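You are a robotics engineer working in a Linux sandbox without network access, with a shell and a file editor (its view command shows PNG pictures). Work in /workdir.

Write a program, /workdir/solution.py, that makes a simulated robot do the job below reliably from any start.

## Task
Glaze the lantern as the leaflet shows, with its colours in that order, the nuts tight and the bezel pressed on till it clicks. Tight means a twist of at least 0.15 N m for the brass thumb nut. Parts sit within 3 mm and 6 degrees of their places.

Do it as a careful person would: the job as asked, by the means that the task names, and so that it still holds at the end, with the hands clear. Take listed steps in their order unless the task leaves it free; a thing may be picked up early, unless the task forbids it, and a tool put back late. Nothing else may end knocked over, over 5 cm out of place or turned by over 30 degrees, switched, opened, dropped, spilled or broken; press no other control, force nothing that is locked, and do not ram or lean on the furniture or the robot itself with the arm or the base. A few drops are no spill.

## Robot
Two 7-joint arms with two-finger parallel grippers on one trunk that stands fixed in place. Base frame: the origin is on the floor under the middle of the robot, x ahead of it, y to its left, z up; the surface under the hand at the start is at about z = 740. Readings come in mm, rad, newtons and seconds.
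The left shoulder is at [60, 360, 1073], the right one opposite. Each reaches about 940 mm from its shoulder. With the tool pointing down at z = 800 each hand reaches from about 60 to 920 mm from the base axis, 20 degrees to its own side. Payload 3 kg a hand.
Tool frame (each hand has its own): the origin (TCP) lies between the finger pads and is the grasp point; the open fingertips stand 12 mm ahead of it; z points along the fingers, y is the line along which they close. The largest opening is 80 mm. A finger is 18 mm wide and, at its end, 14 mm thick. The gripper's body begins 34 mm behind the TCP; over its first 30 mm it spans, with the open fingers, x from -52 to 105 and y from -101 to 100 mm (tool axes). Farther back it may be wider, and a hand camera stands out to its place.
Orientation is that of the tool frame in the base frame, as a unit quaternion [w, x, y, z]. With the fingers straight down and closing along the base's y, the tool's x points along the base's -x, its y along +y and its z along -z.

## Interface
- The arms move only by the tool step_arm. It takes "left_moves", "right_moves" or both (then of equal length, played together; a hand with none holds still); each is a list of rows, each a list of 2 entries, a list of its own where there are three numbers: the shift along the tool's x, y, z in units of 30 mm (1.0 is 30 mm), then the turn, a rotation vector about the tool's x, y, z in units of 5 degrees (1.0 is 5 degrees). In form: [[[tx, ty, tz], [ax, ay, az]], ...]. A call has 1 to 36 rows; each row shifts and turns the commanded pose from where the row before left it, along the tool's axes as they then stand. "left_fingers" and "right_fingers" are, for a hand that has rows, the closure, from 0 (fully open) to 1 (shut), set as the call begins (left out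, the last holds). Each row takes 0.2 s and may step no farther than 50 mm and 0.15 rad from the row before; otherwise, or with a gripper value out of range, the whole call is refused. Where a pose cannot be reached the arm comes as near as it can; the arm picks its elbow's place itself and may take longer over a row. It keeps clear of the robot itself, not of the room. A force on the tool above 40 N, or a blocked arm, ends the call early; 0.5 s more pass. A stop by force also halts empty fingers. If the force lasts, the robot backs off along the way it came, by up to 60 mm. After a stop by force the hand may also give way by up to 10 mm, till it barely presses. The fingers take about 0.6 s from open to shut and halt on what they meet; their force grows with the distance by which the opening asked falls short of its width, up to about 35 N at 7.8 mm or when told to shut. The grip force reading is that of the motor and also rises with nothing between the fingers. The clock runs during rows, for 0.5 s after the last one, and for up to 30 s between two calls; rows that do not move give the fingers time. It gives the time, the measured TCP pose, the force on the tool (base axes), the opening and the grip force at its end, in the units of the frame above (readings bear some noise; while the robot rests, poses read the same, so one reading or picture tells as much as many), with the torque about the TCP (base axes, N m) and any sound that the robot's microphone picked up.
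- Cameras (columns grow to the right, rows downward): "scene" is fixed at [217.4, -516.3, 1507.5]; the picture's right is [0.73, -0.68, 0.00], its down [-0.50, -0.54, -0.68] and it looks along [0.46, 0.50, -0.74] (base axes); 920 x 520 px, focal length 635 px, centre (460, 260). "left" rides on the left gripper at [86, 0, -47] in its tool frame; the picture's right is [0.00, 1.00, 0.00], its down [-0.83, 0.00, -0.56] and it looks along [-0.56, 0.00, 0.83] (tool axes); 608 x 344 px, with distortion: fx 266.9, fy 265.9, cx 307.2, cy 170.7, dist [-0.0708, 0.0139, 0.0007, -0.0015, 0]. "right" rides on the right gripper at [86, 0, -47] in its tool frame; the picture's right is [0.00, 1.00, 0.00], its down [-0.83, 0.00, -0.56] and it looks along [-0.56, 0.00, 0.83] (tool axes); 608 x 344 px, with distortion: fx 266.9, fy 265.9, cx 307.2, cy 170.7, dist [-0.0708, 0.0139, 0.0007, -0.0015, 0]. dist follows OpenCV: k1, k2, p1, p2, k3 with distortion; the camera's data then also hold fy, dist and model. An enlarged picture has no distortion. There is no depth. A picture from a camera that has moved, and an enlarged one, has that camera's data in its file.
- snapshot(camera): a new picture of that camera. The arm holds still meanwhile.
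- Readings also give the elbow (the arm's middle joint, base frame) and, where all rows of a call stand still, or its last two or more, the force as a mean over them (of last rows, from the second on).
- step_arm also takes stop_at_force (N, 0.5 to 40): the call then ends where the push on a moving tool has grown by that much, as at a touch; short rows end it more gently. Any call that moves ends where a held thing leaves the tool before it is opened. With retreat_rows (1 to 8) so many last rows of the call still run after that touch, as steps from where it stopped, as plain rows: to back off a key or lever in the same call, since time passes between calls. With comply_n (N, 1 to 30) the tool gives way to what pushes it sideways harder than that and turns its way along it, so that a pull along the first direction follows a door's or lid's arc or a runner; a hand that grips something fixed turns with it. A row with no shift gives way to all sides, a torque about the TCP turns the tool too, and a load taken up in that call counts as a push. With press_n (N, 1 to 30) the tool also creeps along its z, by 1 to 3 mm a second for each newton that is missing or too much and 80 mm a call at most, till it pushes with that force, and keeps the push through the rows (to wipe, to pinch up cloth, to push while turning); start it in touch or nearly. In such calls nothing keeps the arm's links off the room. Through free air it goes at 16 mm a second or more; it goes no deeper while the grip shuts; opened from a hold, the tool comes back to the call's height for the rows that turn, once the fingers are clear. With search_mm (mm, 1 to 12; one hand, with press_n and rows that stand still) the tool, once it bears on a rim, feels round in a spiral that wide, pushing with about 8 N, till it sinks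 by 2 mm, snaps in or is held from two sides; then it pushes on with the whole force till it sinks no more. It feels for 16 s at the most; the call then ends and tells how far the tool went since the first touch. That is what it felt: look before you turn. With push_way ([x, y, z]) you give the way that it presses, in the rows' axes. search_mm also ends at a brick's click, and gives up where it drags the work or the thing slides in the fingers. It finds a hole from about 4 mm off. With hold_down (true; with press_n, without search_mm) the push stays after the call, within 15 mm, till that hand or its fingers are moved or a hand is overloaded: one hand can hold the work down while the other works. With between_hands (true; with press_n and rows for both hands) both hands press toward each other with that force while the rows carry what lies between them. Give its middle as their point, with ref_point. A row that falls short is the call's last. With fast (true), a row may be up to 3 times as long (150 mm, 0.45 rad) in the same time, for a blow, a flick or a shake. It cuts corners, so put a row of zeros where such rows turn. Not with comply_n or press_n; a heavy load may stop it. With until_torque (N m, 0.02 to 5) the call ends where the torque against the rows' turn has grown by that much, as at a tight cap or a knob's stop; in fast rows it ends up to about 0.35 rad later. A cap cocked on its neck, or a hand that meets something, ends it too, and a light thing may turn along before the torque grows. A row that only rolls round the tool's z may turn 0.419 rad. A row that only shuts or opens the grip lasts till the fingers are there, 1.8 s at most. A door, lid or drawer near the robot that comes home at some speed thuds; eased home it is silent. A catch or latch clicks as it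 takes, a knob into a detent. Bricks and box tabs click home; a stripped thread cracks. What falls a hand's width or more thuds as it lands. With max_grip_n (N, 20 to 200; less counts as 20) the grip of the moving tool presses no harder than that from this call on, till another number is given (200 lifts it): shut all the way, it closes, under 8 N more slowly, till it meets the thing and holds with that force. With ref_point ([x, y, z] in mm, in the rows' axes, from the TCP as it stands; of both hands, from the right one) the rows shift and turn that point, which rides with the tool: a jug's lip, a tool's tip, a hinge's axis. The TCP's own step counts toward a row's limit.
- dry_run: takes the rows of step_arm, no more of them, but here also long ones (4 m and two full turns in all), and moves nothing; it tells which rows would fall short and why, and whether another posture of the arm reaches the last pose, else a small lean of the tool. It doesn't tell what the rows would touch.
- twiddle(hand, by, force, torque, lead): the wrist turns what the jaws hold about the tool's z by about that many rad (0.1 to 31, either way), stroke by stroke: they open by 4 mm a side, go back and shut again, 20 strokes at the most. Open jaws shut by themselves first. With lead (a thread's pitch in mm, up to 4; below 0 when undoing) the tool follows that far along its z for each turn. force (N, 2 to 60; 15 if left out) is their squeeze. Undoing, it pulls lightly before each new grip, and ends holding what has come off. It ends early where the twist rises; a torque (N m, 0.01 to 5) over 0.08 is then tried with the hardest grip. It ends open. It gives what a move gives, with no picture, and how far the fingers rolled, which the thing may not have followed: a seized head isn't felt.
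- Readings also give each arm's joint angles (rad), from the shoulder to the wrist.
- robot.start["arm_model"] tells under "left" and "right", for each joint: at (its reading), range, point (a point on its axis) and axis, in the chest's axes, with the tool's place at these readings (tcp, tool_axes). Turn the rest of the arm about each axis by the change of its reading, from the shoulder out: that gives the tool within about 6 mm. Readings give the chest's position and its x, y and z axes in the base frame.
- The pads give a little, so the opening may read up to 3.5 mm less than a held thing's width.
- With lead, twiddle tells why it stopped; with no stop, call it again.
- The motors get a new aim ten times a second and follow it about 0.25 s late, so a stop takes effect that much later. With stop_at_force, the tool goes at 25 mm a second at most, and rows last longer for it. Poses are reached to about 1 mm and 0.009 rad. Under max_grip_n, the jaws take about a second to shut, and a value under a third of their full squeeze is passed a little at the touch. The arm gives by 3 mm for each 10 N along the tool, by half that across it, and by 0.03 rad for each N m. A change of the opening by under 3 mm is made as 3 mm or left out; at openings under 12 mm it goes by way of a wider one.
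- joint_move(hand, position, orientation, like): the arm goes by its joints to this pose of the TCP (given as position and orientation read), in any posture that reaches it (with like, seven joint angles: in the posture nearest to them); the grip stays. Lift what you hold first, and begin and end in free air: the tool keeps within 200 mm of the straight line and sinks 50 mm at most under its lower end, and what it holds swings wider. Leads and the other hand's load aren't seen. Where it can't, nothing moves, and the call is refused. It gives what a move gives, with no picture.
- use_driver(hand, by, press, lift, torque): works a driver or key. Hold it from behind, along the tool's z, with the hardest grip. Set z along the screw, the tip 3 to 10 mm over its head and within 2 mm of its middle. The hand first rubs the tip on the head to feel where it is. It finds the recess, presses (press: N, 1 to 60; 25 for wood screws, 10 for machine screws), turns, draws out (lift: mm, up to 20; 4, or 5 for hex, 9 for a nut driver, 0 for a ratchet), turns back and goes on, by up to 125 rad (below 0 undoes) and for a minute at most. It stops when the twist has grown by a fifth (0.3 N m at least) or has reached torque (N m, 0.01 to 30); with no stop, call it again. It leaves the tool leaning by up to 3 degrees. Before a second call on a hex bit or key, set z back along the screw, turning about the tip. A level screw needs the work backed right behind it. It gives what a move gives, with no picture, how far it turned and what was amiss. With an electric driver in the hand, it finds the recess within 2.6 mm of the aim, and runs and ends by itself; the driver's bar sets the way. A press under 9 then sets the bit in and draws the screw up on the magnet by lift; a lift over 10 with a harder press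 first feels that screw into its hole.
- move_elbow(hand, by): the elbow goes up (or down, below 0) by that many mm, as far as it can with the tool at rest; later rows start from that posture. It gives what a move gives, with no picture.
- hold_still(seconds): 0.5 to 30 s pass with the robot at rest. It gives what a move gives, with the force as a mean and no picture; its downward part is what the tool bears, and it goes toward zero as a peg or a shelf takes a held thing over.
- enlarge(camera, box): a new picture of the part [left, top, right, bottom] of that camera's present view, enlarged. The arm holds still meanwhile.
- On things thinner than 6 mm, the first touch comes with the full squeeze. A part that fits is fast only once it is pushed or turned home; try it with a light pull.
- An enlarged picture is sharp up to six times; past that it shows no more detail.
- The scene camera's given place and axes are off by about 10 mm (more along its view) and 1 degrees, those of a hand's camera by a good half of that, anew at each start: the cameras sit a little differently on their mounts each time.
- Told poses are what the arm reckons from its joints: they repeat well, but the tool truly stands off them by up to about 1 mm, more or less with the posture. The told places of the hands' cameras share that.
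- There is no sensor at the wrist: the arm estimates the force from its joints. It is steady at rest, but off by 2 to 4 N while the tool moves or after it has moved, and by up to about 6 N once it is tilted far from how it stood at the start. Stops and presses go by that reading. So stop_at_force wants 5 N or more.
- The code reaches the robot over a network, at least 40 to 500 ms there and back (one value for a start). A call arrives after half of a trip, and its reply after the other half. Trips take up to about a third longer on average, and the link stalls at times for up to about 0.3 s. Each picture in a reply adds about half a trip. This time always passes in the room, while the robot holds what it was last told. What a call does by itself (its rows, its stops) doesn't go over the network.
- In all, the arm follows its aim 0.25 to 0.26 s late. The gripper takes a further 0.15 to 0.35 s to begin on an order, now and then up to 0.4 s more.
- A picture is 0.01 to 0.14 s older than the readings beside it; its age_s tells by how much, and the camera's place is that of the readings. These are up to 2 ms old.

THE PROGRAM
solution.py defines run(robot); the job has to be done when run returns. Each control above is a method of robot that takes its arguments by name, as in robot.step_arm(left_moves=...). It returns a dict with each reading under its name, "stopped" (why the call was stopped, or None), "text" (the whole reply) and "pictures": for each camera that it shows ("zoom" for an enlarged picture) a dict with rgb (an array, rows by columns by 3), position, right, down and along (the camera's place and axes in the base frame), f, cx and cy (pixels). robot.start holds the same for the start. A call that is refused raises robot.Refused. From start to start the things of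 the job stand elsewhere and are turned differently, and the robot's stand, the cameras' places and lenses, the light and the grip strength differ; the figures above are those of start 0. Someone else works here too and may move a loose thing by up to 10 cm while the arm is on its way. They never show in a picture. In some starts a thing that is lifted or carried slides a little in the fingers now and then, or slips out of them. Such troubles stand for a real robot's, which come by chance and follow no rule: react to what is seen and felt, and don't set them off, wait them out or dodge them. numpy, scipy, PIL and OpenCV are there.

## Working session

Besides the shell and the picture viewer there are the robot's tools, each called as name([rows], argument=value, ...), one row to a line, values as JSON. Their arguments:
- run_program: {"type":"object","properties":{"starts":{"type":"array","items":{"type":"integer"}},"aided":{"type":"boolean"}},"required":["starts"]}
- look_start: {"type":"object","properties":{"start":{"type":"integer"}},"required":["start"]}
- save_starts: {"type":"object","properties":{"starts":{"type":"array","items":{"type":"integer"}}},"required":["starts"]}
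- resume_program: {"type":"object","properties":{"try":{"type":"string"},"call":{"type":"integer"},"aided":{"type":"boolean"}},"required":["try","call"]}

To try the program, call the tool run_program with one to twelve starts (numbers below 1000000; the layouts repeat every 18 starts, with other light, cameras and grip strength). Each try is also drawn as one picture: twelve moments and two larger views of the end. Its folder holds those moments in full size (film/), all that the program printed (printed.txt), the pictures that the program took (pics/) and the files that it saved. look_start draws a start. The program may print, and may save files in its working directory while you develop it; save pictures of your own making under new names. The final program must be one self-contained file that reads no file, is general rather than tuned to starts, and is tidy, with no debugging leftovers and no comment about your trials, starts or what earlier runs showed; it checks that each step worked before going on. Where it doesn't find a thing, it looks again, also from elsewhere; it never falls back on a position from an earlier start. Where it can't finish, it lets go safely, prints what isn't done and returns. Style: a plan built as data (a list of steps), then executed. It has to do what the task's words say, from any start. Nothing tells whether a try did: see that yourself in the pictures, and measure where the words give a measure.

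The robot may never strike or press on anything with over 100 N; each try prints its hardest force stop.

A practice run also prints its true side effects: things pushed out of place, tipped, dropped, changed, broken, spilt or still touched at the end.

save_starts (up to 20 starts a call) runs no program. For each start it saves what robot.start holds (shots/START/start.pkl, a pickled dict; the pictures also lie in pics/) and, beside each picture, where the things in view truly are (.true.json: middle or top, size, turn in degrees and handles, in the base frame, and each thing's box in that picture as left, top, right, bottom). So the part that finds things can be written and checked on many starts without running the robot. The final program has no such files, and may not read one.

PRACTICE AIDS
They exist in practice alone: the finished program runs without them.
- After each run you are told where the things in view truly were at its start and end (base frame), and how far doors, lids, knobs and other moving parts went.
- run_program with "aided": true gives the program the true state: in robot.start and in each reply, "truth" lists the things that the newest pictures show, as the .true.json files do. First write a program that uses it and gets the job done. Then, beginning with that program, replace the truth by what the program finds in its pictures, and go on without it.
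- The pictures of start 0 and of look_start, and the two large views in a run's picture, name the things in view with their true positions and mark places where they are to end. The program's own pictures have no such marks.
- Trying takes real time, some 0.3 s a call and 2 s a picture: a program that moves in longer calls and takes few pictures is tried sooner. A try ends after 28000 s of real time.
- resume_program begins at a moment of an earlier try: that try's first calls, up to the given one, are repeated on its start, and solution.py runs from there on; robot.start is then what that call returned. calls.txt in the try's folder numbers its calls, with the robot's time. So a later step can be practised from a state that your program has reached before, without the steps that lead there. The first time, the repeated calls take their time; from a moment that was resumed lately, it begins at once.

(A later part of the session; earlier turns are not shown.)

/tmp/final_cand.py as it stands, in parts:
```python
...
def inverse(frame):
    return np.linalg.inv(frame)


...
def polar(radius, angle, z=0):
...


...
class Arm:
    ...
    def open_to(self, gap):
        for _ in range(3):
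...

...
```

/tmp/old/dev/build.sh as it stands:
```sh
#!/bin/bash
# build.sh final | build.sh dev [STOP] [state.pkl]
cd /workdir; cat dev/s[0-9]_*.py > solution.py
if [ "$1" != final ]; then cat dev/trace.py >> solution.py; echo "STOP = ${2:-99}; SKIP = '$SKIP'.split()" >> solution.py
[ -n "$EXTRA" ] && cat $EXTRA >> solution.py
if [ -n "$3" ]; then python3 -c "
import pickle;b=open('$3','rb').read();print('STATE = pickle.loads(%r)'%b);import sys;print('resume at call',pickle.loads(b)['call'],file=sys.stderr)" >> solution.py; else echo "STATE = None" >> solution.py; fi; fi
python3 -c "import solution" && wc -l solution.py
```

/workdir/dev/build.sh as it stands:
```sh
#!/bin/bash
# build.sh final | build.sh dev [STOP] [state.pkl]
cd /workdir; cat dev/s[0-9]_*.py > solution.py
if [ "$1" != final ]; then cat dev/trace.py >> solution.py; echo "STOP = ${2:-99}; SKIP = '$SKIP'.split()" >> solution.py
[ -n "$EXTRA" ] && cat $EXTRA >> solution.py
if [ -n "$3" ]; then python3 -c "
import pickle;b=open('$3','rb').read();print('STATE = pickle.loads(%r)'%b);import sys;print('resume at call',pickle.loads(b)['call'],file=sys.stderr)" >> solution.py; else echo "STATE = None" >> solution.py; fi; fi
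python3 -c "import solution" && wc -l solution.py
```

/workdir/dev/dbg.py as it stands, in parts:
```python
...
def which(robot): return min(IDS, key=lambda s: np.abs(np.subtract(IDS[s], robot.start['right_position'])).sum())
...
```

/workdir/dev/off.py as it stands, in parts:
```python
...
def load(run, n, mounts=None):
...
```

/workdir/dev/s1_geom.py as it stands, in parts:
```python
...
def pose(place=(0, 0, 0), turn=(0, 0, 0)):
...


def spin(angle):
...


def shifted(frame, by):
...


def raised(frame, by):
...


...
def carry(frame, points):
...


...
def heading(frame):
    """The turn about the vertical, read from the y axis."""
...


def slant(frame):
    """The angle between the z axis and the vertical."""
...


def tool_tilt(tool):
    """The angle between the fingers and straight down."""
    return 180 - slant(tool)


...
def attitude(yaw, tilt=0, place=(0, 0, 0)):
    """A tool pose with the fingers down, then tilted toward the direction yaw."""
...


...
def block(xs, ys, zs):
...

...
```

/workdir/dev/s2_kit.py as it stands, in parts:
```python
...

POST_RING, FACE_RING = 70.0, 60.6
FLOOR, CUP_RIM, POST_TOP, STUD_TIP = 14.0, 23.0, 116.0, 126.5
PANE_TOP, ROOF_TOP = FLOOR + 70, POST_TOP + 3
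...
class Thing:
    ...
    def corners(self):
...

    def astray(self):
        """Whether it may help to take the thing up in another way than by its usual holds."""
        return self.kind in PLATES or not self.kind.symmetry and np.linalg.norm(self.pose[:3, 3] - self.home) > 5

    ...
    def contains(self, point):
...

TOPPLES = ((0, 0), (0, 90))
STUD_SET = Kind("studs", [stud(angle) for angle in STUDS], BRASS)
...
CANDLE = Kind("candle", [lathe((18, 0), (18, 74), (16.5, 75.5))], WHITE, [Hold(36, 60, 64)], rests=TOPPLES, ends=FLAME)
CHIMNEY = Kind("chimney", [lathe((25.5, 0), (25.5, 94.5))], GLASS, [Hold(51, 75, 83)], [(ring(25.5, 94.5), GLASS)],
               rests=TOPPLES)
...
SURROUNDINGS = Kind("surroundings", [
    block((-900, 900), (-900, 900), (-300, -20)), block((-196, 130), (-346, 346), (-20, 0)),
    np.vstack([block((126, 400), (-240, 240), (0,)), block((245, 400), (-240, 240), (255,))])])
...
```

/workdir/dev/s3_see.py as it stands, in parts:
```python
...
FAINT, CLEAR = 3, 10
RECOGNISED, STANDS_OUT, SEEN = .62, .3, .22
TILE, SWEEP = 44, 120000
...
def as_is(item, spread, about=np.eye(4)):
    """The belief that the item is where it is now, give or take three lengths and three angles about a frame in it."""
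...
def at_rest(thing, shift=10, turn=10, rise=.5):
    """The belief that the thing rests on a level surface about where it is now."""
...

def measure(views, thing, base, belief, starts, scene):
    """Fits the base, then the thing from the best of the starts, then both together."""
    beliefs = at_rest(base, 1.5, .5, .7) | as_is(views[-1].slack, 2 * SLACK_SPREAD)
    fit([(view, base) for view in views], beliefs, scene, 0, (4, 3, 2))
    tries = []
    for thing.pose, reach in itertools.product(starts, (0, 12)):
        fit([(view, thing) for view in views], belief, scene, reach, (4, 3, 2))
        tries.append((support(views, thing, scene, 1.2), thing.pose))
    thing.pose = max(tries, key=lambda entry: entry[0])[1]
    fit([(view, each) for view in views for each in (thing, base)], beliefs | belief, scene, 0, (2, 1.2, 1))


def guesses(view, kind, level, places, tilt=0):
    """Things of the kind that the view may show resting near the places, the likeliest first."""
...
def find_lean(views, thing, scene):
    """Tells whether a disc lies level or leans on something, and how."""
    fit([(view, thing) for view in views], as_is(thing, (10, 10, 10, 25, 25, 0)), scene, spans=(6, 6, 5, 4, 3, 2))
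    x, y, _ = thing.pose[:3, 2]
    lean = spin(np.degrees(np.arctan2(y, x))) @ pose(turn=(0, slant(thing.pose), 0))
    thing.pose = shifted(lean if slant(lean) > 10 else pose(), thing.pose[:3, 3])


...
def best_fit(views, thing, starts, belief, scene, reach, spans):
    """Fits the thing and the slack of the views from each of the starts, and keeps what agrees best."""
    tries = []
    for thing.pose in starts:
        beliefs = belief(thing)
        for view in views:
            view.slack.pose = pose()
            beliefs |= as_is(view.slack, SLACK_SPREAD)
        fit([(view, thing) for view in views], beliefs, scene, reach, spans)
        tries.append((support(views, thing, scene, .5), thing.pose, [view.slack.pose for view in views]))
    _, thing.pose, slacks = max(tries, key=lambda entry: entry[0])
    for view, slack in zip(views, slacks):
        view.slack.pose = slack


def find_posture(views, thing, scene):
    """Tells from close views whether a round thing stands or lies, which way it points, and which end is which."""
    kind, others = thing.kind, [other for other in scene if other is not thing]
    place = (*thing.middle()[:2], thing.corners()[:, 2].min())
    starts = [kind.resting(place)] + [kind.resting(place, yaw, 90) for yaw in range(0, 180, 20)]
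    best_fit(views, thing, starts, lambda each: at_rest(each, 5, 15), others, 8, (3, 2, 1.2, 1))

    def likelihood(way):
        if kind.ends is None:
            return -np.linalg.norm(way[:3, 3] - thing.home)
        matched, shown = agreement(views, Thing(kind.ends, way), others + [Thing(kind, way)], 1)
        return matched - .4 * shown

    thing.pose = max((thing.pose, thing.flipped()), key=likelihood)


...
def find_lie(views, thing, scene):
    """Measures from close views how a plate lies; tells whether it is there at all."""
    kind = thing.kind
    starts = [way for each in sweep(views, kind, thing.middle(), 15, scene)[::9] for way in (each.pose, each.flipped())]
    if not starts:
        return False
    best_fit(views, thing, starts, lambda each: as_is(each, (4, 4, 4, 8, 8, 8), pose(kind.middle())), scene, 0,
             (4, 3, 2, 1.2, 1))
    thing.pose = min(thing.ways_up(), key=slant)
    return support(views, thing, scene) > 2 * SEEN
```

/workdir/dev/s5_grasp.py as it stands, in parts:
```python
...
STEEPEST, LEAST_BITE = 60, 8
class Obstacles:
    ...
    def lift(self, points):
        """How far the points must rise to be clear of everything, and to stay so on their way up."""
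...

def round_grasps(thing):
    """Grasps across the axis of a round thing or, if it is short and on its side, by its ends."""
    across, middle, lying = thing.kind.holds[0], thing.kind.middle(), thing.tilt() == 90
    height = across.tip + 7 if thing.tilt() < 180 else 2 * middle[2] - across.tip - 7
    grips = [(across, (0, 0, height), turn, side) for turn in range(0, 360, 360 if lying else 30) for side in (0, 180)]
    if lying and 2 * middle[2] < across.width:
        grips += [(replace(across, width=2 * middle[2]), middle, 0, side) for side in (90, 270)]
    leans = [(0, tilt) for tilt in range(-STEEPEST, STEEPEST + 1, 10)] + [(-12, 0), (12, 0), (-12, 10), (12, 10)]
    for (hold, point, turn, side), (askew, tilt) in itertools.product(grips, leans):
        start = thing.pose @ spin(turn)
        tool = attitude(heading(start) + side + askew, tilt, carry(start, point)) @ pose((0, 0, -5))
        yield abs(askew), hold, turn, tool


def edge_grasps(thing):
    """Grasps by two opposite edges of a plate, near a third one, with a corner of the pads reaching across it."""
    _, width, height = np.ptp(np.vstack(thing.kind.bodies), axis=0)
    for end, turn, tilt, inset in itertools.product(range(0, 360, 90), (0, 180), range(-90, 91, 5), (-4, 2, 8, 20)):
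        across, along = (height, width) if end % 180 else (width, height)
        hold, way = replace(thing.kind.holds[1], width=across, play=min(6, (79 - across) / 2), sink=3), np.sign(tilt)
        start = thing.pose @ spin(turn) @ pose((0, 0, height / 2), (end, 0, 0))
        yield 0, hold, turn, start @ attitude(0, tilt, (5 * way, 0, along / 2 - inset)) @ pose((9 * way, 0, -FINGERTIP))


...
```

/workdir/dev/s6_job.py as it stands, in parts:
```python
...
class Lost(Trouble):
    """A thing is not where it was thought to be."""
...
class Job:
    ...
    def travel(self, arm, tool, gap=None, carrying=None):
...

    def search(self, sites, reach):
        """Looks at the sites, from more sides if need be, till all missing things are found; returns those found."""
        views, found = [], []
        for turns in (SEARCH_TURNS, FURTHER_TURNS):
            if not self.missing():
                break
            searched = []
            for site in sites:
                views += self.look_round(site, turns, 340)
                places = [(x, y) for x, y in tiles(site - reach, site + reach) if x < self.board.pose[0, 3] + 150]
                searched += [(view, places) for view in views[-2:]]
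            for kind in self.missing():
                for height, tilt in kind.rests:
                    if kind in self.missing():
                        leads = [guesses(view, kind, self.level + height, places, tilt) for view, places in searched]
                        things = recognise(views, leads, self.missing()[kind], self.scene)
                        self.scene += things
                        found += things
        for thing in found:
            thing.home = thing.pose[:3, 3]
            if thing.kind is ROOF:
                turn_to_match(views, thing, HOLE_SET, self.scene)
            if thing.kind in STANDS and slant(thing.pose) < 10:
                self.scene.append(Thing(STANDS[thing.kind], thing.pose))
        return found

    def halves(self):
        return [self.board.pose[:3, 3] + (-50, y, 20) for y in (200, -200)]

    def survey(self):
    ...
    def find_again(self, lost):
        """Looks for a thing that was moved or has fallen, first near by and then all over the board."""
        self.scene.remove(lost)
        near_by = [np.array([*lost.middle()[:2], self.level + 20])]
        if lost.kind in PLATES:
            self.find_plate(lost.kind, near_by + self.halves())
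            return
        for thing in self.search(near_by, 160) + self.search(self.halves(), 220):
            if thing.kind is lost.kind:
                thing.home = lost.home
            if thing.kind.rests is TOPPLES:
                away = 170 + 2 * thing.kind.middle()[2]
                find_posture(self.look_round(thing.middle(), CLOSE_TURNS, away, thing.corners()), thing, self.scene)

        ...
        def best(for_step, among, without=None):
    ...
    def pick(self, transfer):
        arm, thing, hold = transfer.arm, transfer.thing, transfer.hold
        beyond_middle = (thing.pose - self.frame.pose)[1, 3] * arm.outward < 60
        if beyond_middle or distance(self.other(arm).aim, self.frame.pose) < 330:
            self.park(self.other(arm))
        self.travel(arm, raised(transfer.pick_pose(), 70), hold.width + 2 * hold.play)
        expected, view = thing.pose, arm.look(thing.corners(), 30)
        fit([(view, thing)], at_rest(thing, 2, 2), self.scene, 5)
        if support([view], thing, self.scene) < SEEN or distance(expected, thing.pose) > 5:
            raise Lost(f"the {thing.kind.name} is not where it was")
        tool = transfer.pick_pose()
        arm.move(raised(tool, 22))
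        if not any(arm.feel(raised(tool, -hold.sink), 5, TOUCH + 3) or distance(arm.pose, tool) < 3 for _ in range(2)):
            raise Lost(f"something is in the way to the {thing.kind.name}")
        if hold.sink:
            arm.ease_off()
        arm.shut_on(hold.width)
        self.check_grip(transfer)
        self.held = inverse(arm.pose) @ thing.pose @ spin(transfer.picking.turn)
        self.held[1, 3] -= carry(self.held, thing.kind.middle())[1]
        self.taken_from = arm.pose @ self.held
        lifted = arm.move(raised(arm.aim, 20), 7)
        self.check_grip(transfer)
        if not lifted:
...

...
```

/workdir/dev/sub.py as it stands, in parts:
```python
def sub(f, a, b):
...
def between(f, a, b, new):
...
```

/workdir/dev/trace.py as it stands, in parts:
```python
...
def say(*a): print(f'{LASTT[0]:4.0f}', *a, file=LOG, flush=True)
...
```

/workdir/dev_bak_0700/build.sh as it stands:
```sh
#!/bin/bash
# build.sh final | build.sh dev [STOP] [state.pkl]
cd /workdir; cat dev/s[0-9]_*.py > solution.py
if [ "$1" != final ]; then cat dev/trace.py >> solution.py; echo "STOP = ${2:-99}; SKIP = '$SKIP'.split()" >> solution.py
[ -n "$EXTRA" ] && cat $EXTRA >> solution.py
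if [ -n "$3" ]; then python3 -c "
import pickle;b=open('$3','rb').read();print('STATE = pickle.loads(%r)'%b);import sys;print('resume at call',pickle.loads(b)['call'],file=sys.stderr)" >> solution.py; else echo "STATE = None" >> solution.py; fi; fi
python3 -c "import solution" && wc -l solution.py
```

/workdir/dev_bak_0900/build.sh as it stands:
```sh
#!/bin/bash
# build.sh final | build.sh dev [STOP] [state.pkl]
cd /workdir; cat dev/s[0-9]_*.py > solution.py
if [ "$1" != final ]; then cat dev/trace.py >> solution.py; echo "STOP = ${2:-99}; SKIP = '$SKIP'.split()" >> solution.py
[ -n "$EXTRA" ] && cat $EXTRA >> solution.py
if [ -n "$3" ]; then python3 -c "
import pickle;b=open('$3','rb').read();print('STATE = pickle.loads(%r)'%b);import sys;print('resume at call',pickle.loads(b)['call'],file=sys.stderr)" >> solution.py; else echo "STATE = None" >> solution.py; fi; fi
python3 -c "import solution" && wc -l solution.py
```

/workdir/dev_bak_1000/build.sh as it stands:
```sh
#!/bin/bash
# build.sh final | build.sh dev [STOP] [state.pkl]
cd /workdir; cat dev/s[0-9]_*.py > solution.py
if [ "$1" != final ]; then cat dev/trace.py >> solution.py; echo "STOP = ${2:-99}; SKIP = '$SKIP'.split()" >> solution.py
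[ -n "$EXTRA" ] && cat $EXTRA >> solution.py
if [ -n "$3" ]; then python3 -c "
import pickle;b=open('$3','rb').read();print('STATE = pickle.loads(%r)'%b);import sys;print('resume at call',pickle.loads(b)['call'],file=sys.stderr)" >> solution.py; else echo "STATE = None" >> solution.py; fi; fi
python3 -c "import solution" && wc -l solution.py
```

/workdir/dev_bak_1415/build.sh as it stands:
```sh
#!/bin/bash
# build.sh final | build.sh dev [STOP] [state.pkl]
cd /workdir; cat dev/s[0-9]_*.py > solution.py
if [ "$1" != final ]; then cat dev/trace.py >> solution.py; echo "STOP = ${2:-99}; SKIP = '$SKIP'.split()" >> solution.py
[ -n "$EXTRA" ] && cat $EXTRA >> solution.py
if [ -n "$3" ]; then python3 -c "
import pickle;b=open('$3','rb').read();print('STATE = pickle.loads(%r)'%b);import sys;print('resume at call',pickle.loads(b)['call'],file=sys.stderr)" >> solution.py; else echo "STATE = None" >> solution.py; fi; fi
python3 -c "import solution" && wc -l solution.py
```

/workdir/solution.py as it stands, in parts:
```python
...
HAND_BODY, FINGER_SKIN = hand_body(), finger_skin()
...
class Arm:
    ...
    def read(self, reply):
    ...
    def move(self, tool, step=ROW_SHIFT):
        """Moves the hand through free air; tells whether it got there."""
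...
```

View /tmp/h_1022.png

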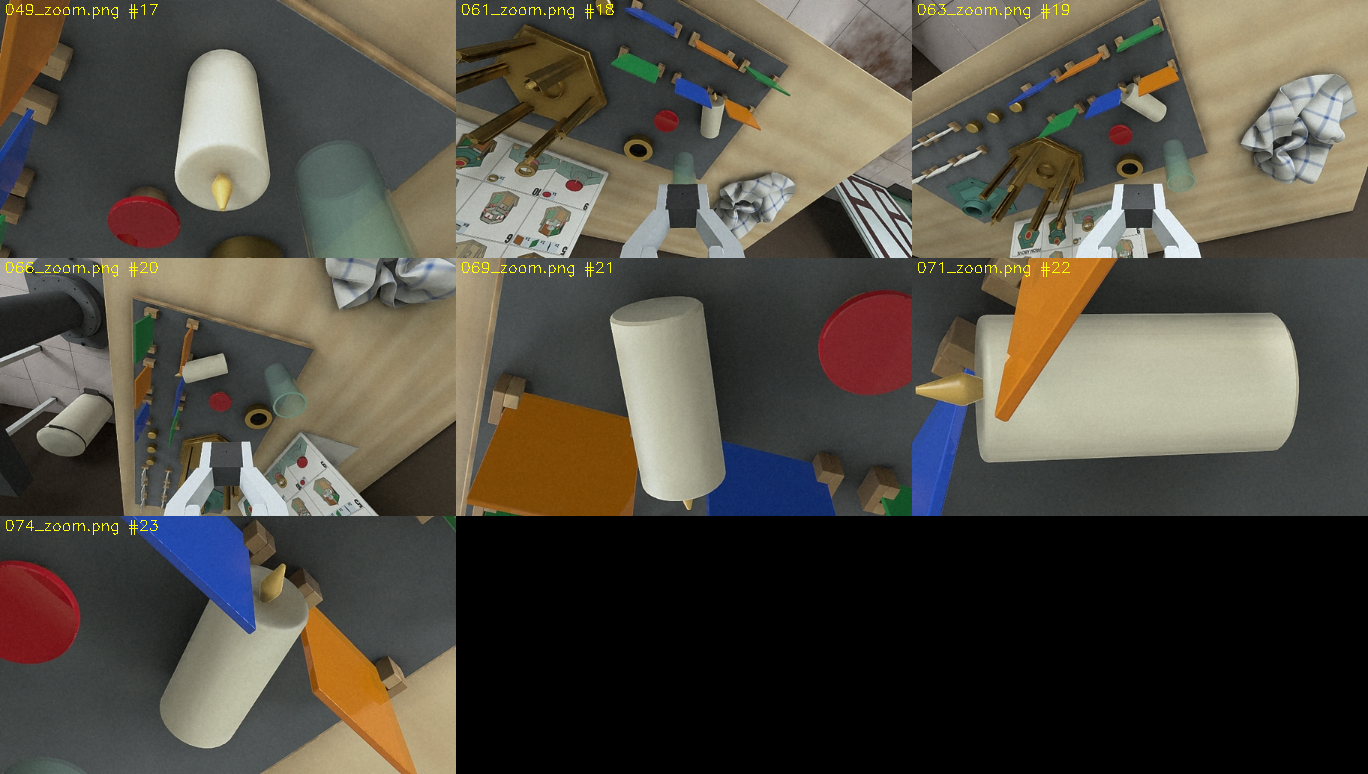

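View /tmp/h_1023.png

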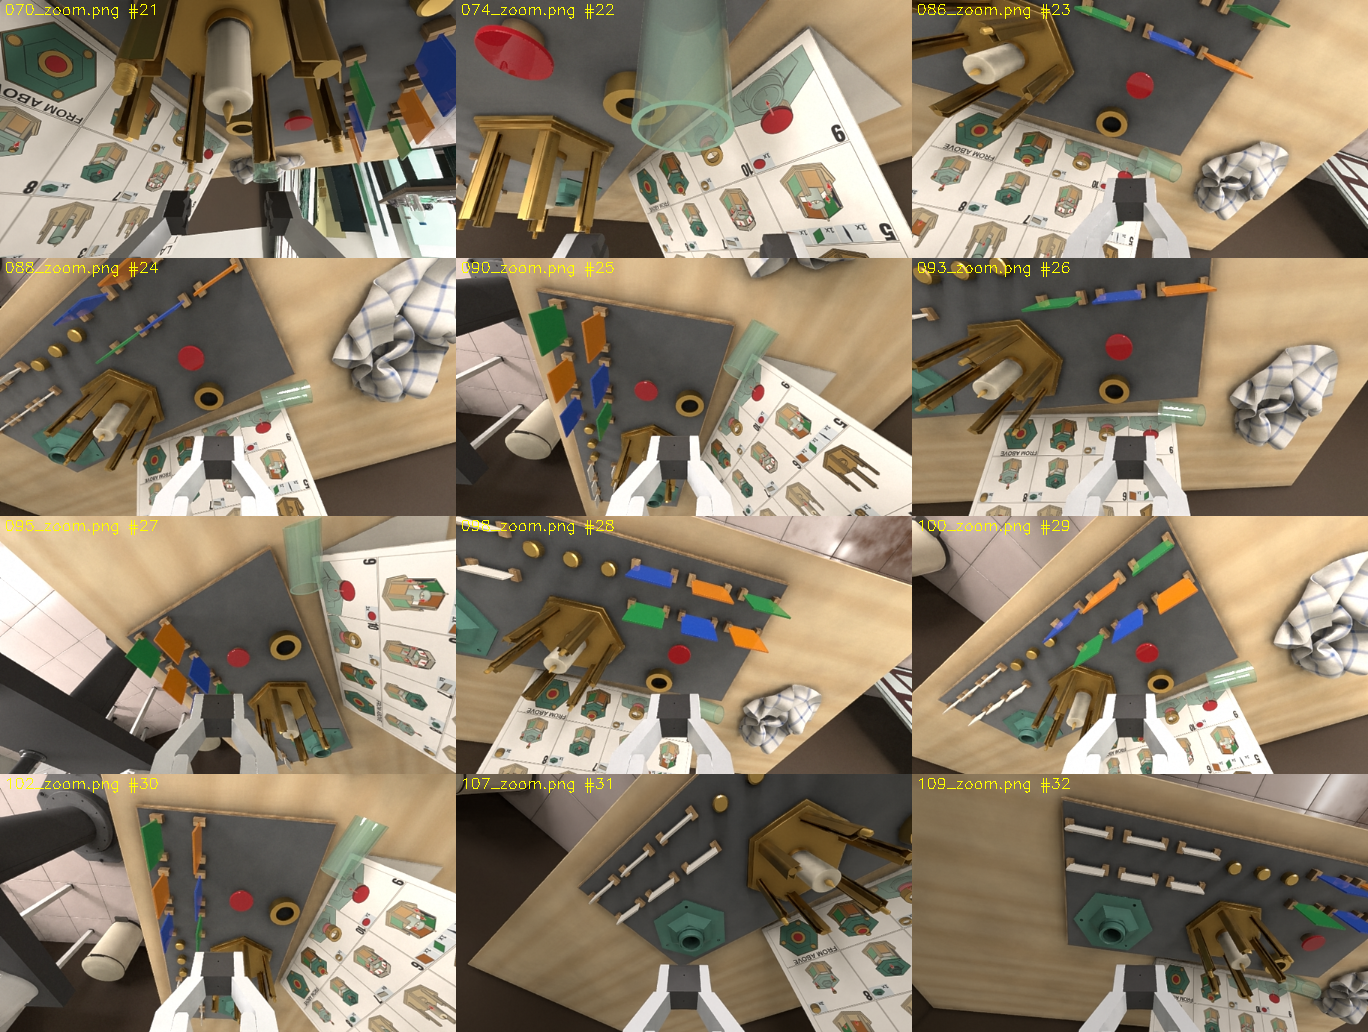

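```bash
cd /workdir; cp -r dev dev_bak_1620 2>/dev/null; cp solution.py dev_bak_1620/solution_034.py; cat dev/sub.py; cat dev/x1.py; cat > /tmp/ed1.py <<'EOF'
exec(open('/workdir/dev/sub.py').read())
sub('dev/s2_kit.py', 'TOPPLES = ((0, 0), (0, 90))', 'TOPPLES = ((0, 0), (0, 90), (TABLE, 90), (TABLE, 0))')
sub('dev/s2_kit.py', 'POST_RING, FACE_RING = 70.0, 60.6\n', 'TABLE = -20\nPOST_RING, FACE_RING = 70.0, 60.6\n')
sub('dev/s2_kit.py', 'block((-900, 900), (-900, 900), (-300, -20)), block((-196, 130), (-346, 346), (-20, 0)),',
    'block((-900, 900), (-900, 900), (-300, TABLE)), block((-196, 130), (-346, 346), (TABLE, 0)),')
sub('dev/s2_kit.py', '''    def astray(self):''', '''    def downhill(self):
        """A short, level step away from what the thing leans on; none if it does not lean."""
        spread = np.cov(self.corners().T)
        return -35 * spread[2] * (1, 1, 0) / np.trace(spread)

    def astray(self):''')
sub('dev/s3_see.py', '''    """Fits the thing and the slack of the views from each of the starts, and keeps what agrees best."""''',
    '''    """Fits the thing and the slack of the views from each of the starts; keeps what agrees best, and tells how well."""''')
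sub('dev/s3_see.py', '''    _, thing.pose, slacks = max(tries, key=lambda entry: entry[0])
    for view, slack in zip(views, slacks):
        view.slack.pose = slack
''', '''    share, thing.pose, slacks = max(tries, key=lambda entry: entry[0])
    for view, slack in zip(views, slacks):
        view.slack.pose = slack
    return share
''')
sub('dev/s3_see.py', '''    """Tells from close views whether a round thing stands or lies, which way it points, and which end is which."""''',
    '''    """Tells from close views whether a round thing stands, lies or leans, which way, and which end is which."""''')
sub('dev/s3_see.py', '''    best_fit(views, thing, starts, lambda each: at_rest(each, 5, 15), others, 8, (3, 2, 1.2, 1))

''', '''    level = best_fit(views, thing, starts, lambda each: at_rest(each, 5, 15), others, 8, (3, 2, 1.2, 1))
    resting = thing.pose
    starts = [kind.resting(place, heading(resting), slant(resting) + lean) for lean in (-30, -15, 0, 15, 30)]
    leaning = best_fit(views, thing, starts, partial(askew, shift=6, turn=15), others, 8, (5, 4, 3, 2, 1.2, 1))
    thing.pose = unrolled(thing.pose) if leaning > level + CLEARLY_BETTER else resting

''')
sub('dev/s3_see.py', '''    best_fit(views, thing, starts, lambda each: as_is(each, (4, 4, 4, 8, 8, 8), pose(kind.middle())), scene, 0,
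             (4, 3, 2, 1.2, 1))
''', '''    best_fit(views, thing, starts, partial(askew, shift=4, turn=8), scene, 0, (4, 3, 2, 1.2, 1))
''')
sub('dev/s3_see.py', '''def measure(views, thing, base, belief, starts, scene):''', '''def askew(thing, shift, turn):
    """The belief that the thing lies about as it does now, on whatever may bear it."""
    return as_is(thing, np.repeat((shift, turn), 3), pose(thing.kind.middle()))


def measure(views, thing, base, belief, starts, scene):''')
sub('dev/s3_see.py', '''    x, y, _ = thing.pose[:3, 2]
    lean = spin(np.degrees(np.arctan2(y, x))) @ pose(turn=(0, slant(thing.pose), 0))
    thing.pose = shifted(lean if slant(lean) > 10 else pose(), thing.pose[:3, 3])
''', '''    thing.pose = unrolled(thing.pose) if slant(thing.pose) > 10 else pose(thing.pose[:3, 3])
''')
sub('dev/s3_see.py', 'RECOGNISED, STANDS_OUT, SEEN = .62, .3, .22', 'RECOGNISED, STANDS_OUT, SEEN, CLEARLY_BETTER = .62, .3, .22, .15')
sub('dev/s1_geom.py', '''def tool_tilt(tool):''', '''def unrolled(frame):
    """The pose with the same origin and z axis whose y axis is level."""
    x, y, _ = frame[:3, 2]
    return pose(frame[:3, 3], (0, 0, np.degrees(np.arctan2(y, x)))) @ pose(turn=(0, slant(frame), 0))


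def tool_tilt(tool):''')
between('dev/s5_grasp.py', 'def round_grasps(thing):', 'def edge_grasps(thing):', '''def round_grasps(thing):
    """Grasps across the axis of a round thing, best near its top, or, if it is short and on its side, by its ends."""
    across, middle, lying = thing.kind.holds[0], thing.kind.middle(), thing.tilt() == 90
    height = across.tip + 7 if thing.tilt() < 180 else 2 * middle[2] - across.tip - 7
    grips = [(0, across, (0, 0, height), turn, side)
             for turn in range(0, 360, 360 if lying else 30) for side in (0, 180)]
    if lying and 2 * middle[2] < across.width:
        grips += [(0, replace(across, width=2 * middle[2]), middle, 0, side) for side in (90, 270)]
    elif lying:
        grips += [(25, across, (0, 0, share * height), 0, side) for share in (.2, .4, .7) for side in (0, 180)]
    leans = [(0, tilt) for tilt in range(-STEEPEST, STEEPEST + 1, 10)] + [(-12, 0), (12, 0), (-12, 10), (12, 10)]
    itself = Obstacles([thing])
    for (cost, hold, point, turn, side), (yaw, tilt) in itertools.product(grips, leans):
        start = thing.pose @ spin(turn)
        tool = attitude(heading(start) + side + yaw, tilt, carry(start, point)) @ pose((0, 0, -5))
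        if itself.lift(carry(tool, HAND_BODY)) == 0:
            yield cost + abs(yaw), hold, turn, tool


''')
sub('dev/s6_job.py', '''                        leads = [guesses(view, kind, self.level + height, places, tilt) for view, places in searched]
''', '''                        leads = [[thing for thing in guesses(view, kind, self.level + height, places, tilt)
                                  if self.over_board(thing) != (height == TABLE)] for view, places in searched]
''')
sub('dev/s6_job.py', '''    def search(self, sites, reach):''', '''    def over_board(self, thing):
        return self.board.contains((*thing.middle()[:2], self.board.pose[2, 3] - 1))

    def search(self, sites, reach):''')
sub('dev/s6_job.py', '''    def halves(self):
        return [self.board.pose[:3, 3] + (-50, y, 20) for y in (200, -200)]
''', '''    def halves(self, aside=200):
        """Two sites, so far to the left and to the right of the middle of the board."""
        return [self.board.pose[:3, 3] + (-50, y, 20) for y in (aside, -aside)]
''')
sub('dev/s6_job.py', '''"""Looks for a thing that was moved or has fallen, first near by and then all over the board."""''',
    '''"""Looks for a thing that was moved or has fallen: near by, all over the board, and on the table beside it."""''')
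sub('dev/s6_job.py', '''self.search(near_by, 160) + self.search(self.halves(), 220):''', '''self.search(near_by, 160) + self.search(self.halves(), 220) + self.search(self.halves(520), 220):''')
sub('dev/s6_job.py', '''        lifted = arm.move(raised(arm.aim, 20), 7)''', '''        lifted = arm.move(raised(shifted(arm.aim, thing.downhill()), 20), 7)''')
EOF
python3 /tmp/ed1.py; dev/build.sh final; awk 'length>120{print FILENAME": "FNR}' solution.py; grep -n "askew" solution.py
```

```text
def sub(f, a, b):
    f = '/workdir/dev/' + f; s = open(f).read(); assert s.count(a) == 1, (f, a, s.count(a)); open(f, 'w').write(s.replace(a, b))
def between(f, a, b, new):
    f = '/workdir/dev/' + f; s = open(f).read(); i = s.index(a); j = s.index(b, i + 1) if b else len(s); open(f, 'w').write(s[:i] + new + s[j:])
# exercise: drop things on purpose, then let the program recover
def EXTRA(robot):
    global RNG; RNG = np.random.default_rng(int(robot.start['pictures']['left']['rgb'].sum()) % 100000)
    PLAN[:] = [s for i, s in enumerate(PLAN) if s.kind is not NUT or PLAN[i - 1].kind is not NUT]
DROPS = {NUT: 3, ROUNDEL: 1, BEZEL: 1, CANDLE: 1}; FLIPS = [1]
_insert = Job.insert
def insert(s, b, step):
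    k = b.thing.kind; arm = b.arm
    if DROPS.get(k):
        DROPS[k] -= 1
        if k is NUT:
            b.thing.home = carry(s.board.pose, (-10, -240, 0)); s.park(s.other(arm))
            for o in s.all_of(NUT):
                if o is not b.thing: o.fitted = True
            yaw = arm.bearing(b.thing.home) + 180 - 70 * arm.outward
            goal = NUT.resting(b.thing.home + (0, 0, RNG.uniform(12, 40)), yaw, 0); c = pose(carry(goal, NUT.middle()))
            tool = attitude(yaw, tl(b.grasp) - 55, c[:3, 3] + (0, 0, 6))
            s.travel(arm, tool, carrying=b); b.thing.pose = goal; arm.open_to(40)
        elif k is CANDLE:
            arm.move(raised(arm.aim, 10)); c = pose(carry(arm.pose @ s.held, (0, 0, 0)))
            arm.move(shifted(c @ pose(turn=(-32, 0, 0)) @ inverse(c) @ arm.aim, (0, -20, -15))); arm.open_to(75)
        else:
            arm.move(shifted(arm.aim, polar(RNG.uniform(0, 25) * (k is ROUNDEL), RNG.uniform(0, 360), RNG.uniform(5, 50)))); arm.open_to(75)
        say(' DROP', k.name); raise Lost('dropped')
    if k is NUT: s.set_down(b, s.taken_from); return
    _insert(s, b, step)
Job.insert = insert
_confirm = Job.confirm
def confirm(s, b, step):
    if b.thing.kind is NUT: return True
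    return _confirm(s, b, step)
Job.confirm = confirm
_fa = Job.find_again
def find_again(s, thing):
    _fa(s, thing)
    for t in s.all_of(NUT):
        if t.tilt() == 90 and FLIPS[0] and DROPS[NUT] < 2: FLIPS[0] = 0; t.pose = t.flipped(); say(' FLIPPED')
Job.find_again = find_again
ATTEMPTS = 14
1666 solution.py
1026:    for (hold, point, turn, side), (askew, tilt) in itertools.product(grips, leans):
1028:        tool = attitude(heading(start) + side + askew, tilt, carry(start, point)) @ pose((0, 0, -5))
1029:        yield abs(askew), hold, turn, tool
Traceback (most recent call last):
  File "/tmp/ed1.py", line 2, in <module>
    sub('dev/s2_kit.py', 'TOPPLES = ((0, 0), (0, 90))', 'TOPPLES = ((0, 0), (0, 90), (TABLE, 90), (TABLE, 0))')
    ~~~^^^^^^^^^^^^^^^^^^^^^^^^^^^^^^^^^^^^^^^^^^^^^^^^^^^^^^^^^^^^^^^^^^^^^^^^^^^^^^^^^^^^^^^^^^^^^^^^^^^^^^^^
  File "<string>", line 2, in sub
FileNotFoundError: [Errno 2] No such file or directory: '/workdir/dev/dev/s2_kit.py'
```

```bash
cd /workdir; sed -i "s#'dev/s#'s#" /tmp/ed1.py; python3 /tmp/ed1.py; dev/build.sh final; awk 'length>120{print FILENAME": "FNR}' solution.py; python3 -c "
import pickle,glob
for n in range(18):
    try: s=pickle.load(open(f'shots/{n}/start.pkl','rb')); print(n, s['left_position'], s['pictures']['left']['f'])
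    except Exception as e: print(n, e)
"; cat runs/034_start1022/pics/000_left.json
```

```text
1695 solution.py
0 [501.6, 209.8, 1028.8] 266.9
1 [496.9, 268.5, 1063.4] 266.9
2 [606.0, 178.3, 1024.0] 266.9
3 [560.8, 214.3, 1014.7] 266.9
4 [572.9, 279.3, 1055.2] 266.9
5 [537.1, 166.6, 1012.1] 266.9
6 [571.2, 261.2, 1093.5] 266.9
7 [469.4, 270.9, 1084.3] 266.9
8 [675.2, 170.9, 1029.9] 266.9
9 [562.2, 321.5, 1062.6] 266.9
10 [582.9, 215.2, 1095.9] 266.9
11 [462.0, 300.5, 1031.0] 266.9
12 [478.2, 261.1, 1057.1] 266.9
13 [547.7, 387.3, 1060.9] 266.9
14 [623.9, 310.4, 1052.6] 266.9
15 [558.6, 229.2, 1012.5] 266.9
16 [568.9, 109.3, 1072.5] 266.9
17 [445.3, 269.6, 1102.6] 266.9
{"position": [452.5, 359.0, 1110.0], "right": [-0.0009, 1.0, -0.0025], "down": [0.8268, 0.0021, 0.5625], "along": [0.5625, -0.0016, -0.8268], "f": 266.9, "cx": 307.2, "cy": 170.7, "fy": 265.9, "dist": [-0.0708, 0.0139, 0.0007, -0.0015, 0], "model": "radial", "age_s": 0.034}
```

```bash
cd /workdir; cat > dev/x7.py <<'EOF'
# exercise: topple the candle or the chimney off the board, or against something
CASES = {209.8: (CANDLE, (-30, 385, -20), 20), 268.5: (CHIMNEY, (20, 395, -20), 170), 279.3: (CANDLE, (-48, 300, 0), 180), 270.9: (CHIMNEY, (66, 255, 0), -88)}
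CASE = [None]
def EXTRA(robot):
    y = robot.start['left_position'][1]; CASE[0] = next((v for k, v in CASES.items() if abs(k - y) < .35), None)
    FULL[:] = [s for s in FULL if s.kind is (CASE[0][0] if CASE[0] else CANDLE)]
_insert = Job.insert
def insert(s, b, step):
    if not CASE[0]: return _insert(s, b, step)
    (k, at, yaw), arm = CASE[0], b.arm; CASE[0] = None
    place = carry(s.board.pose, at); tool = shifted(arm.aim, place + (0, 0, 4) - (arm.pose @ s.held)[:3, 3])
    s.travel(arm, tool, carrying=b); r = k.bodies[0][:, 0].max()
    c = pose(place + polar(r, yaw, 4), (0, 0, yaw))
    arm.move(c @ pose(turn=(0, 33, 0)) @ inverse(c) @ tool); b.thing.pose = pose(place); arm.open_to(80)
    say(' DROP', k.name); raise Lost('dropped')
Job.insert = insert
EOF
EXTRA=dev/x7.py dev/build.sh dev
```

```text
1846 solution.py
```

run_program(starts=[1022,0,1,4,7], aided=true)

```text
start 1022: the program ran to its end; ended at 138 s after 56 calls; force stops 0; side effects: none; picture: runs/035_start1022/film.png
truly, at the start (base frame, mm): battery candle middle [750.0, 250.0, 805.0], turned 0.0 degrees; glass chimney middle [842.0, 230.0, 807.0], turned 0.0 degrees; orange lantern pane middle [670.0, 255.0, 795.0], turned -90.0 degrees; leaded frieze middle [670.0, -355.0, 775.0], turned -90.0 degrees; green lantern pane middle [670.0, 75.0, 795.0], turned -90.0 degrees; leaded frieze middle [670.0, -175.0, 775.0], turned -90.0 degrees; blue lantern pane middle [670.0, 165.0, 795.0], turned -90.0 degrees; leaded frieze middle [670.0, -265.0, 775.0], turned -90.0 degrees; orange lantern pane middle [605.0, 165.0, 795.0], turned -90.0 degrees; leaded frieze middle [605.0, -265.0, 775.0], turned -90.0 degrees; green lantern pane middle [605.0, 255.0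, 795.0], turned -90.0 degrees; leaded frieze middle [605.0, -355.0, 775.0], turned -90.0 degrees; blue lantern pane middle [605.0, 75.0, 795.0], turned -90.0 degrees; leaded frieze middle [605.0, -175.0, 775.0], turned -90.0 degrees; lantern roof middle [798.0, -295.0, 779.0], turned -90.0 degrees; red glass roundel middle [750.0, 150.0, 780.0], turned 0.0 degrees
truly, at the end (base frame, mm): battery candle middle [771.0, -50.0, 819.0], turned 30.0 degrees; glass chimney middle [842.0, 230.0, 807.0], turned 0.0 degrees; orange lantern pane middle [670.0, 255.0, 795.0], turned -90.0 degrees; leaded frieze middle [670.0, -355.0, 775.0], turned -90.0 degrees; green lantern pane middle [670.0, 75.0, 795.0], turned -90.0 degrees; leaded frieze middle [670.0, -175.0, 775.0], turned -90.0 degrees; blue lantern pane middle [670.0, 165.0, 795.0], turned -90.0 degrees; leaded frieze middle [670.0, -265.0, 775.0], turned -90.0 degrees; orange lantern pane middle [605.0, 165.0, 795.0], turned -90.0 degrees; leaded frieze middle [605.0, -265.0, 775.0], turned -90.0 degrees; green lantern pane middle [605.0, 255.0, 795.0], turned -90.0 degrees; leaded frieze middle [605.0, -355.0, 775.0], turned -90.0 degrees; blue lantern pane middle [605.0, 75.0, 795.0], turned -90.0 degrees; leaded frieze middle [605.0, -175.0, 775.0], turned -90.0 degrees; lantern roof middle [798.0, -295.0, 779.0], turned -90.0 degrees; red glass roundel middle [750.0, 150.0, 780.0], turned 0.0 degrees
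The lantern is glazed.

start 0: the program ran to its end; ended at 184 s after 63 calls; force stops 0; side effects: none; picture: runs/035_start0/film.png
truly, at the start (base frame, mm): battery candle middle [750.0, 200.0, 805.0], turned 0.0 degrees; glass chimney middle [842.0, 180.0, 807.0], turned 0.0 degrees; orange lantern pane middle [670.0, 205.0, 795.0], turned -90.0 degrees; leaded frieze middle [670.0, -405.0, 775.0], turned -90.0 degrees; green lantern pane middle [670.0, 25.0, 795.0], turned -90.0 degrees; leaded frieze middle [670.0, -225.0, 775.0], turned -90.0 degrees; blue lantern pane middle [670.0, 115.0, 795.0], turned -90.0 degrees; leaded frieze middle [670.0, -315.0, 775.0], turned -90.0 degrees; orange lantern pane middle [605.0, 115.0, 795.0], turned -90.0 degrees; leaded frieze middle [605.0, -315.0, 775.0], turned -90.0 degrees; green lantern pane middle [605.0, 205.0, 795.0], turned -90.0 degrees; leaded frieze middle [605.0, -405.0, 775.0], turned -90.0 degrees; blue lantern pane middle [605.0, 25.0, 795.0], turned -90.0 degrees; leaded frieze middle [605.0, -225.0, 775.0], turned -90.0 degrees; lantern roof middle [798.0, -345.0, 779.0], turned -90.0 degrees; red glass roundel middle [750.0, 100.0, 780.0], turned 0.0 degrees
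truly, at the end (base frame, mm): battery candle middle [790.0, 276.0, 758.0], turned 101.0 degrees; glass chimney middle [842.0, 180.0, 807.0], turned 0.0 degrees; orange lantern pane middle [670.0, 205.0, 795.0], turned -90.0 degrees; leaded frieze middle [670.0, -405.0, 775.0], turned -90.0 degrees; green lantern pane middle [670.0, 25.0, 795.0], turned -90.0 degrees; leaded frieze middle [670.0, -225.0, 775.0], turned -90.0 degrees; blue lantern pane middle [670.0, 115.0, 795.0], turned -90.0 degrees; leaded frieze middle [670.0, -315.0, 775.0], turned -90.0 degrees; orange lantern pane middle [605.0, 115.0, 795.0], turned -90.0 degrees; leaded frieze middle [605.0, -315.0, 775.0], turned -90.0 degrees; green lantern pane middle [605.0, 205.0, 795.0], turned -90.0 degrees; leaded frieze middle [605.0, -405.0, 775.0], turned -90.0 degrees; blue lantern pane middle [605.0, 25.0, 795.0], turned -90.0 degrees; leaded frieze middle [605.0, -225.0, 775.0], turned -90.0 degrees; lantern roof middle [798.0, -345.0, 779.0], turned -90.0 degrees; red glass roundel middle [750.0, 100.0, 780.0], turned 0.0 degrees
Stopped: no candle was found that can be brought to its seat. Not fitted: candle.

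start 1: the program ran to its end; ended at 250 s after 104 calls; force stops 0; side effects: none; picture: runs/035_start1/film.png
truly, at the start (base frame, mm): battery candle middle [750.0, 200.0, 805.0], turned 0.0 degrees; glass chimney middle [842.0, 180.0, 807.0], turned 0.0 degrees; orange lantern pane middle [670.0, 205.0, 795.0], turned -90.0 degrees; leaded frieze middle [670.0, -405.0, 775.0], turned -90.0 degrees; green lantern pane middle [670.0, 25.0, 795.0], turned -90.0 degrees; leaded frieze middle [670.0, -225.0, 775.0], turned -90.0 degrees; blue lantern pane middle [670.0, 115.0, 795.0], turned -90.0 degrees; leaded frieze middle [670.0, -315.0, 775.0], turned -90.0 degrees; orange lantern pane middle [605.0, 115.0, 795.0], turned -90.0 degrees; leaded frieze middle [605.0, -315.0, 775.0], turned -90.0 degrees; green lantern pane middle [605.0, 205.0, 795.0], turned -90.0 degrees; leaded frieze middle [605.0, -405.0, 775.0], turned -90.0 degrees; blue lantern pane middle [605.0, 25.0, 795.0], turned -90.0 degrees; leaded frieze middle [605.0, -225.0, 775.0], turned -90.0 degrees; lantern roof middle [798.0, -345.0, 779.0], turned -90.0 degrees; red glass roundel middle [750.0, 100.0, 780.0], turned 0.0 degrees
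truly, at the end (base frame, mm): battery candle middle [750.0, 200.0, 805.0], turned 0.0 degrees; glass chimney middle [771.0, -101.0, 821.0], turned -67.0 degrees; orange lantern pane middle [670.0, 205.0, 795.0], turned -90.0 degrees; leaded frieze middle [670.0, -405.0, 775.0], turned -90.0 degrees; green lantern pane middle [670.0, 25.0, 795.0], turned -90.0 degrees; leaded frieze middle [670.0, -225.0, 775.0], turned -90.0 degrees; blue lantern pane middle [670.0, 115.0, 795.0], turned -90.0 degrees; leaded frieze middle [670.0, -315.0, 775.0], turned -90.0 degrees; orange lantern pane middle [605.0, 115.0, 795.0], turned -90.0 degrees; leaded frieze middle [605.0, -315.0, 775.0], turned -90.0 degrees; green lantern pane middle [605.0, 205.0, 795.0], turned -90.0 degrees; leaded frieze middle [605.0, -405.0, 775.0], turned -90.0 degrees; blue lantern pane middle [605.0, 25.0, 795.0], turned -90.0 degrees; leaded frieze middle [605.0, -225.0, 775.0], turned -90.0 degrees; lantern roof middle [798.0, -345.0, 779.0], turned -90.0 degrees; red glass roundel middle [750.0, 100.0, 780.0], turned 0.0 degrees
The lantern is glazed.

start 4: the program ran to its end; ended at 187 s after 85 calls; force stops 1, the hardest at 48 N; side effects: none; picture: runs/035_start4/film.png
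truly, at the start (base frame, mm): battery candle middle [750.0, 200.0, 805.0], turned 0.0 degrees; glass chimney middle [842.0, 180.0, 807.0], turned 0.0 degrees; orange lantern pane middle [670.0, 205.0, 795.0], turned -90.0 degrees; leaded frieze middle [670.0, -405.0, 775.0], turned -90.0 degrees; green lantern pane middle [670.0, 25.0, 795.0], turned -90.0 degrees; leaded frieze middle [670.0, -225.0, 775.0], turned -90.0 degrees; blue lantern pane middle [670.0, 115.0, 795.0], turned -90.0 degrees; leaded frieze middle [670.0, -315.0, 775.0], turned -90.0 degrees; orange lantern pane middle [605.0, 115.0, 795.0], turned -90.0 degrees; leaded frieze middle [605.0, -315.0, 775.0], turned -90.0 degrees; green lantern pane middle [605.0, 205.0, 795.0], turned -90.0 degrees; leaded frieze middle [605.0, -405.0, 775.0], turned -90.0 degrees; blue lantern pane middle [605.0, 25.0, 795.0], turned -90.0 degrees; leaded frieze middle [605.0, -225.0, 775.0], turned -90.0 degrees; lantern roof middle [798.0, -345.0, 779.0], turned -90.0 degrees; red glass roundel middle [750.0, 100.0, 780.0], turned 0.0 degrees
truly, at the end (base frame, mm): battery candle middle [770.0, -99.0, 819.0], turned 1.0 degrees; glass chimney middle [842.0, 180.0, 807.0], turned 0.0 degrees; orange lantern pane middle [670.0, 204.0, 795.0], turned -90.0 degrees; leaded frieze middle [670.0, -405.0, 775.0], turned -90.0 degrees; green lantern pane middle [670.0, 25.0, 795.0], turned -90.0 degrees; leaded frieze middle [670.0, -225.0, 775.0], turned -90.0 degrees; blue lantern pane middle [670.0, 115.0, 795.0], turned -90.0 degrees; leaded frieze middle [670.0, -315.0, 775.0], turned -90.0 degrees; orange lantern pane middle [605.0, 115.0, 795.0], turned -90.0 degrees; leaded frieze middle [605.0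, -315.0, 775.0], turned -90.0 degrees; green lantern pane middle [605.0, 205.0, 795.0], turned -90.0 degrees; leaded frieze middle [605.0, -405.0, 775.0], turned -90.0 degrees; blue lantern pane middle [605.0, 25.0, 795.0], turned -90.0 degrees; leaded frieze middle [605.0, -225.0, 775.0], turned -90.0 degrees; lantern roof middle [798.0, -345.0, 779.0], turned -90.0 degrees; red glass roundel middle [750.0, 100.0, 780.0], turned 0.0 degrees
The lantern is glazed.

start 7: the program ran to its end; ended at 489 s after 131 calls; force stops 0; side effects: none; picture: runs/035_start7/film.png
truly, at the start (base frame, mm): battery candle middle [750.0, 200.0, 805.0], turned 0.0 degrees; glass chimney middle [842.0, 180.0, 807.0], turned 0.0 degrees; orange lantern pane middle [670.0, 205.0, 795.0], turned -90.0 degrees; leaded frieze middle [670.0, -405.0, 775.0], turned -90.0 degrees; green lantern pane middle [670.0, 25.0, 795.0], turned -90.0 degrees; leaded frieze middle [670.0, -225.0, 775.0], turned -90.0 degrees; blue lantern pane middle [670.0, 115.0, 795.0], turned -90.0 degrees; leaded frieze middle [670.0, -315.0, 775.0], turned -90.0 degrees; orange lantern pane middle [605.0, 115.0, 795.0], turned -90.0 degrees; leaded frieze middle [605.0, -315.0, 775.0], turned -90.0 degrees; green lantern pane middle [605.0, 205.0, 795.0], turned -90.0 degrees; leaded frieze middle [605.0, -405.0, 775.0], turned -90.0 degrees; blue lantern pane middle [605.0, 25.0, 795.0], turned -90.0 degrees; leaded frieze middle [605.0, -225.0, 775.0], turned -90.0 degrees; lantern roof middle [798.0, -345.0, 779.0], turned -90.0 degrees; red glass roundel middle [750.0, 100.0, 780.0], turned 0.0 degrees
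truly, at the end (base frame, mm): battery candle middle [750.0, 200.0, 805.0], turned 0.0 degrees; glass chimney middle [838.0, 95.0, 805.0], turned 5.0 degrees; orange lantern pane middle [670.0, 205.0, 795.0], turned -90.0 degrees; leaded frieze middle [670.0, -405.0, 775.0], turned -90.0 degrees; green lantern pane middle [670.0, 25.0, 795.0], turned -90.0 degrees; leaded frieze middle [670.0, -225.0, 775.0], turned -90.0 degrees; blue lantern pane middle [670.0, 115.0, 795.0], turned -90.0 degrees; leaded frieze middle [670.0, -315.0, 775.0], turned -90.0 degrees; orange lantern pane middle [605.0, 115.0, 795.0], turned -90.0 degrees; leaded frieze middle [605.0, -315.0, 775.0], turned -90.0 degrees; green lantern pane middle [605.0, 205.0, 795.0], turned -90.0 degrees; leaded frieze middle [605.0, -405.0, 775.0], turned -90.0 degrees; blue lantern pane middle [605.0, 25.0, 795.0], turned -90.0 degrees; leaded frieze middle [605.0, -225.0, 775.0], turned -90.0 degrees; lantern roof middle [798.0, -345.0, 779.0], turned -90.0 degrees; red glass roundel middle [750.0, 100.0, 780.0], turned 0.0 degrees
Stopped: no chimney was found that can be brought to its seat. Not fitted: chimney.
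```

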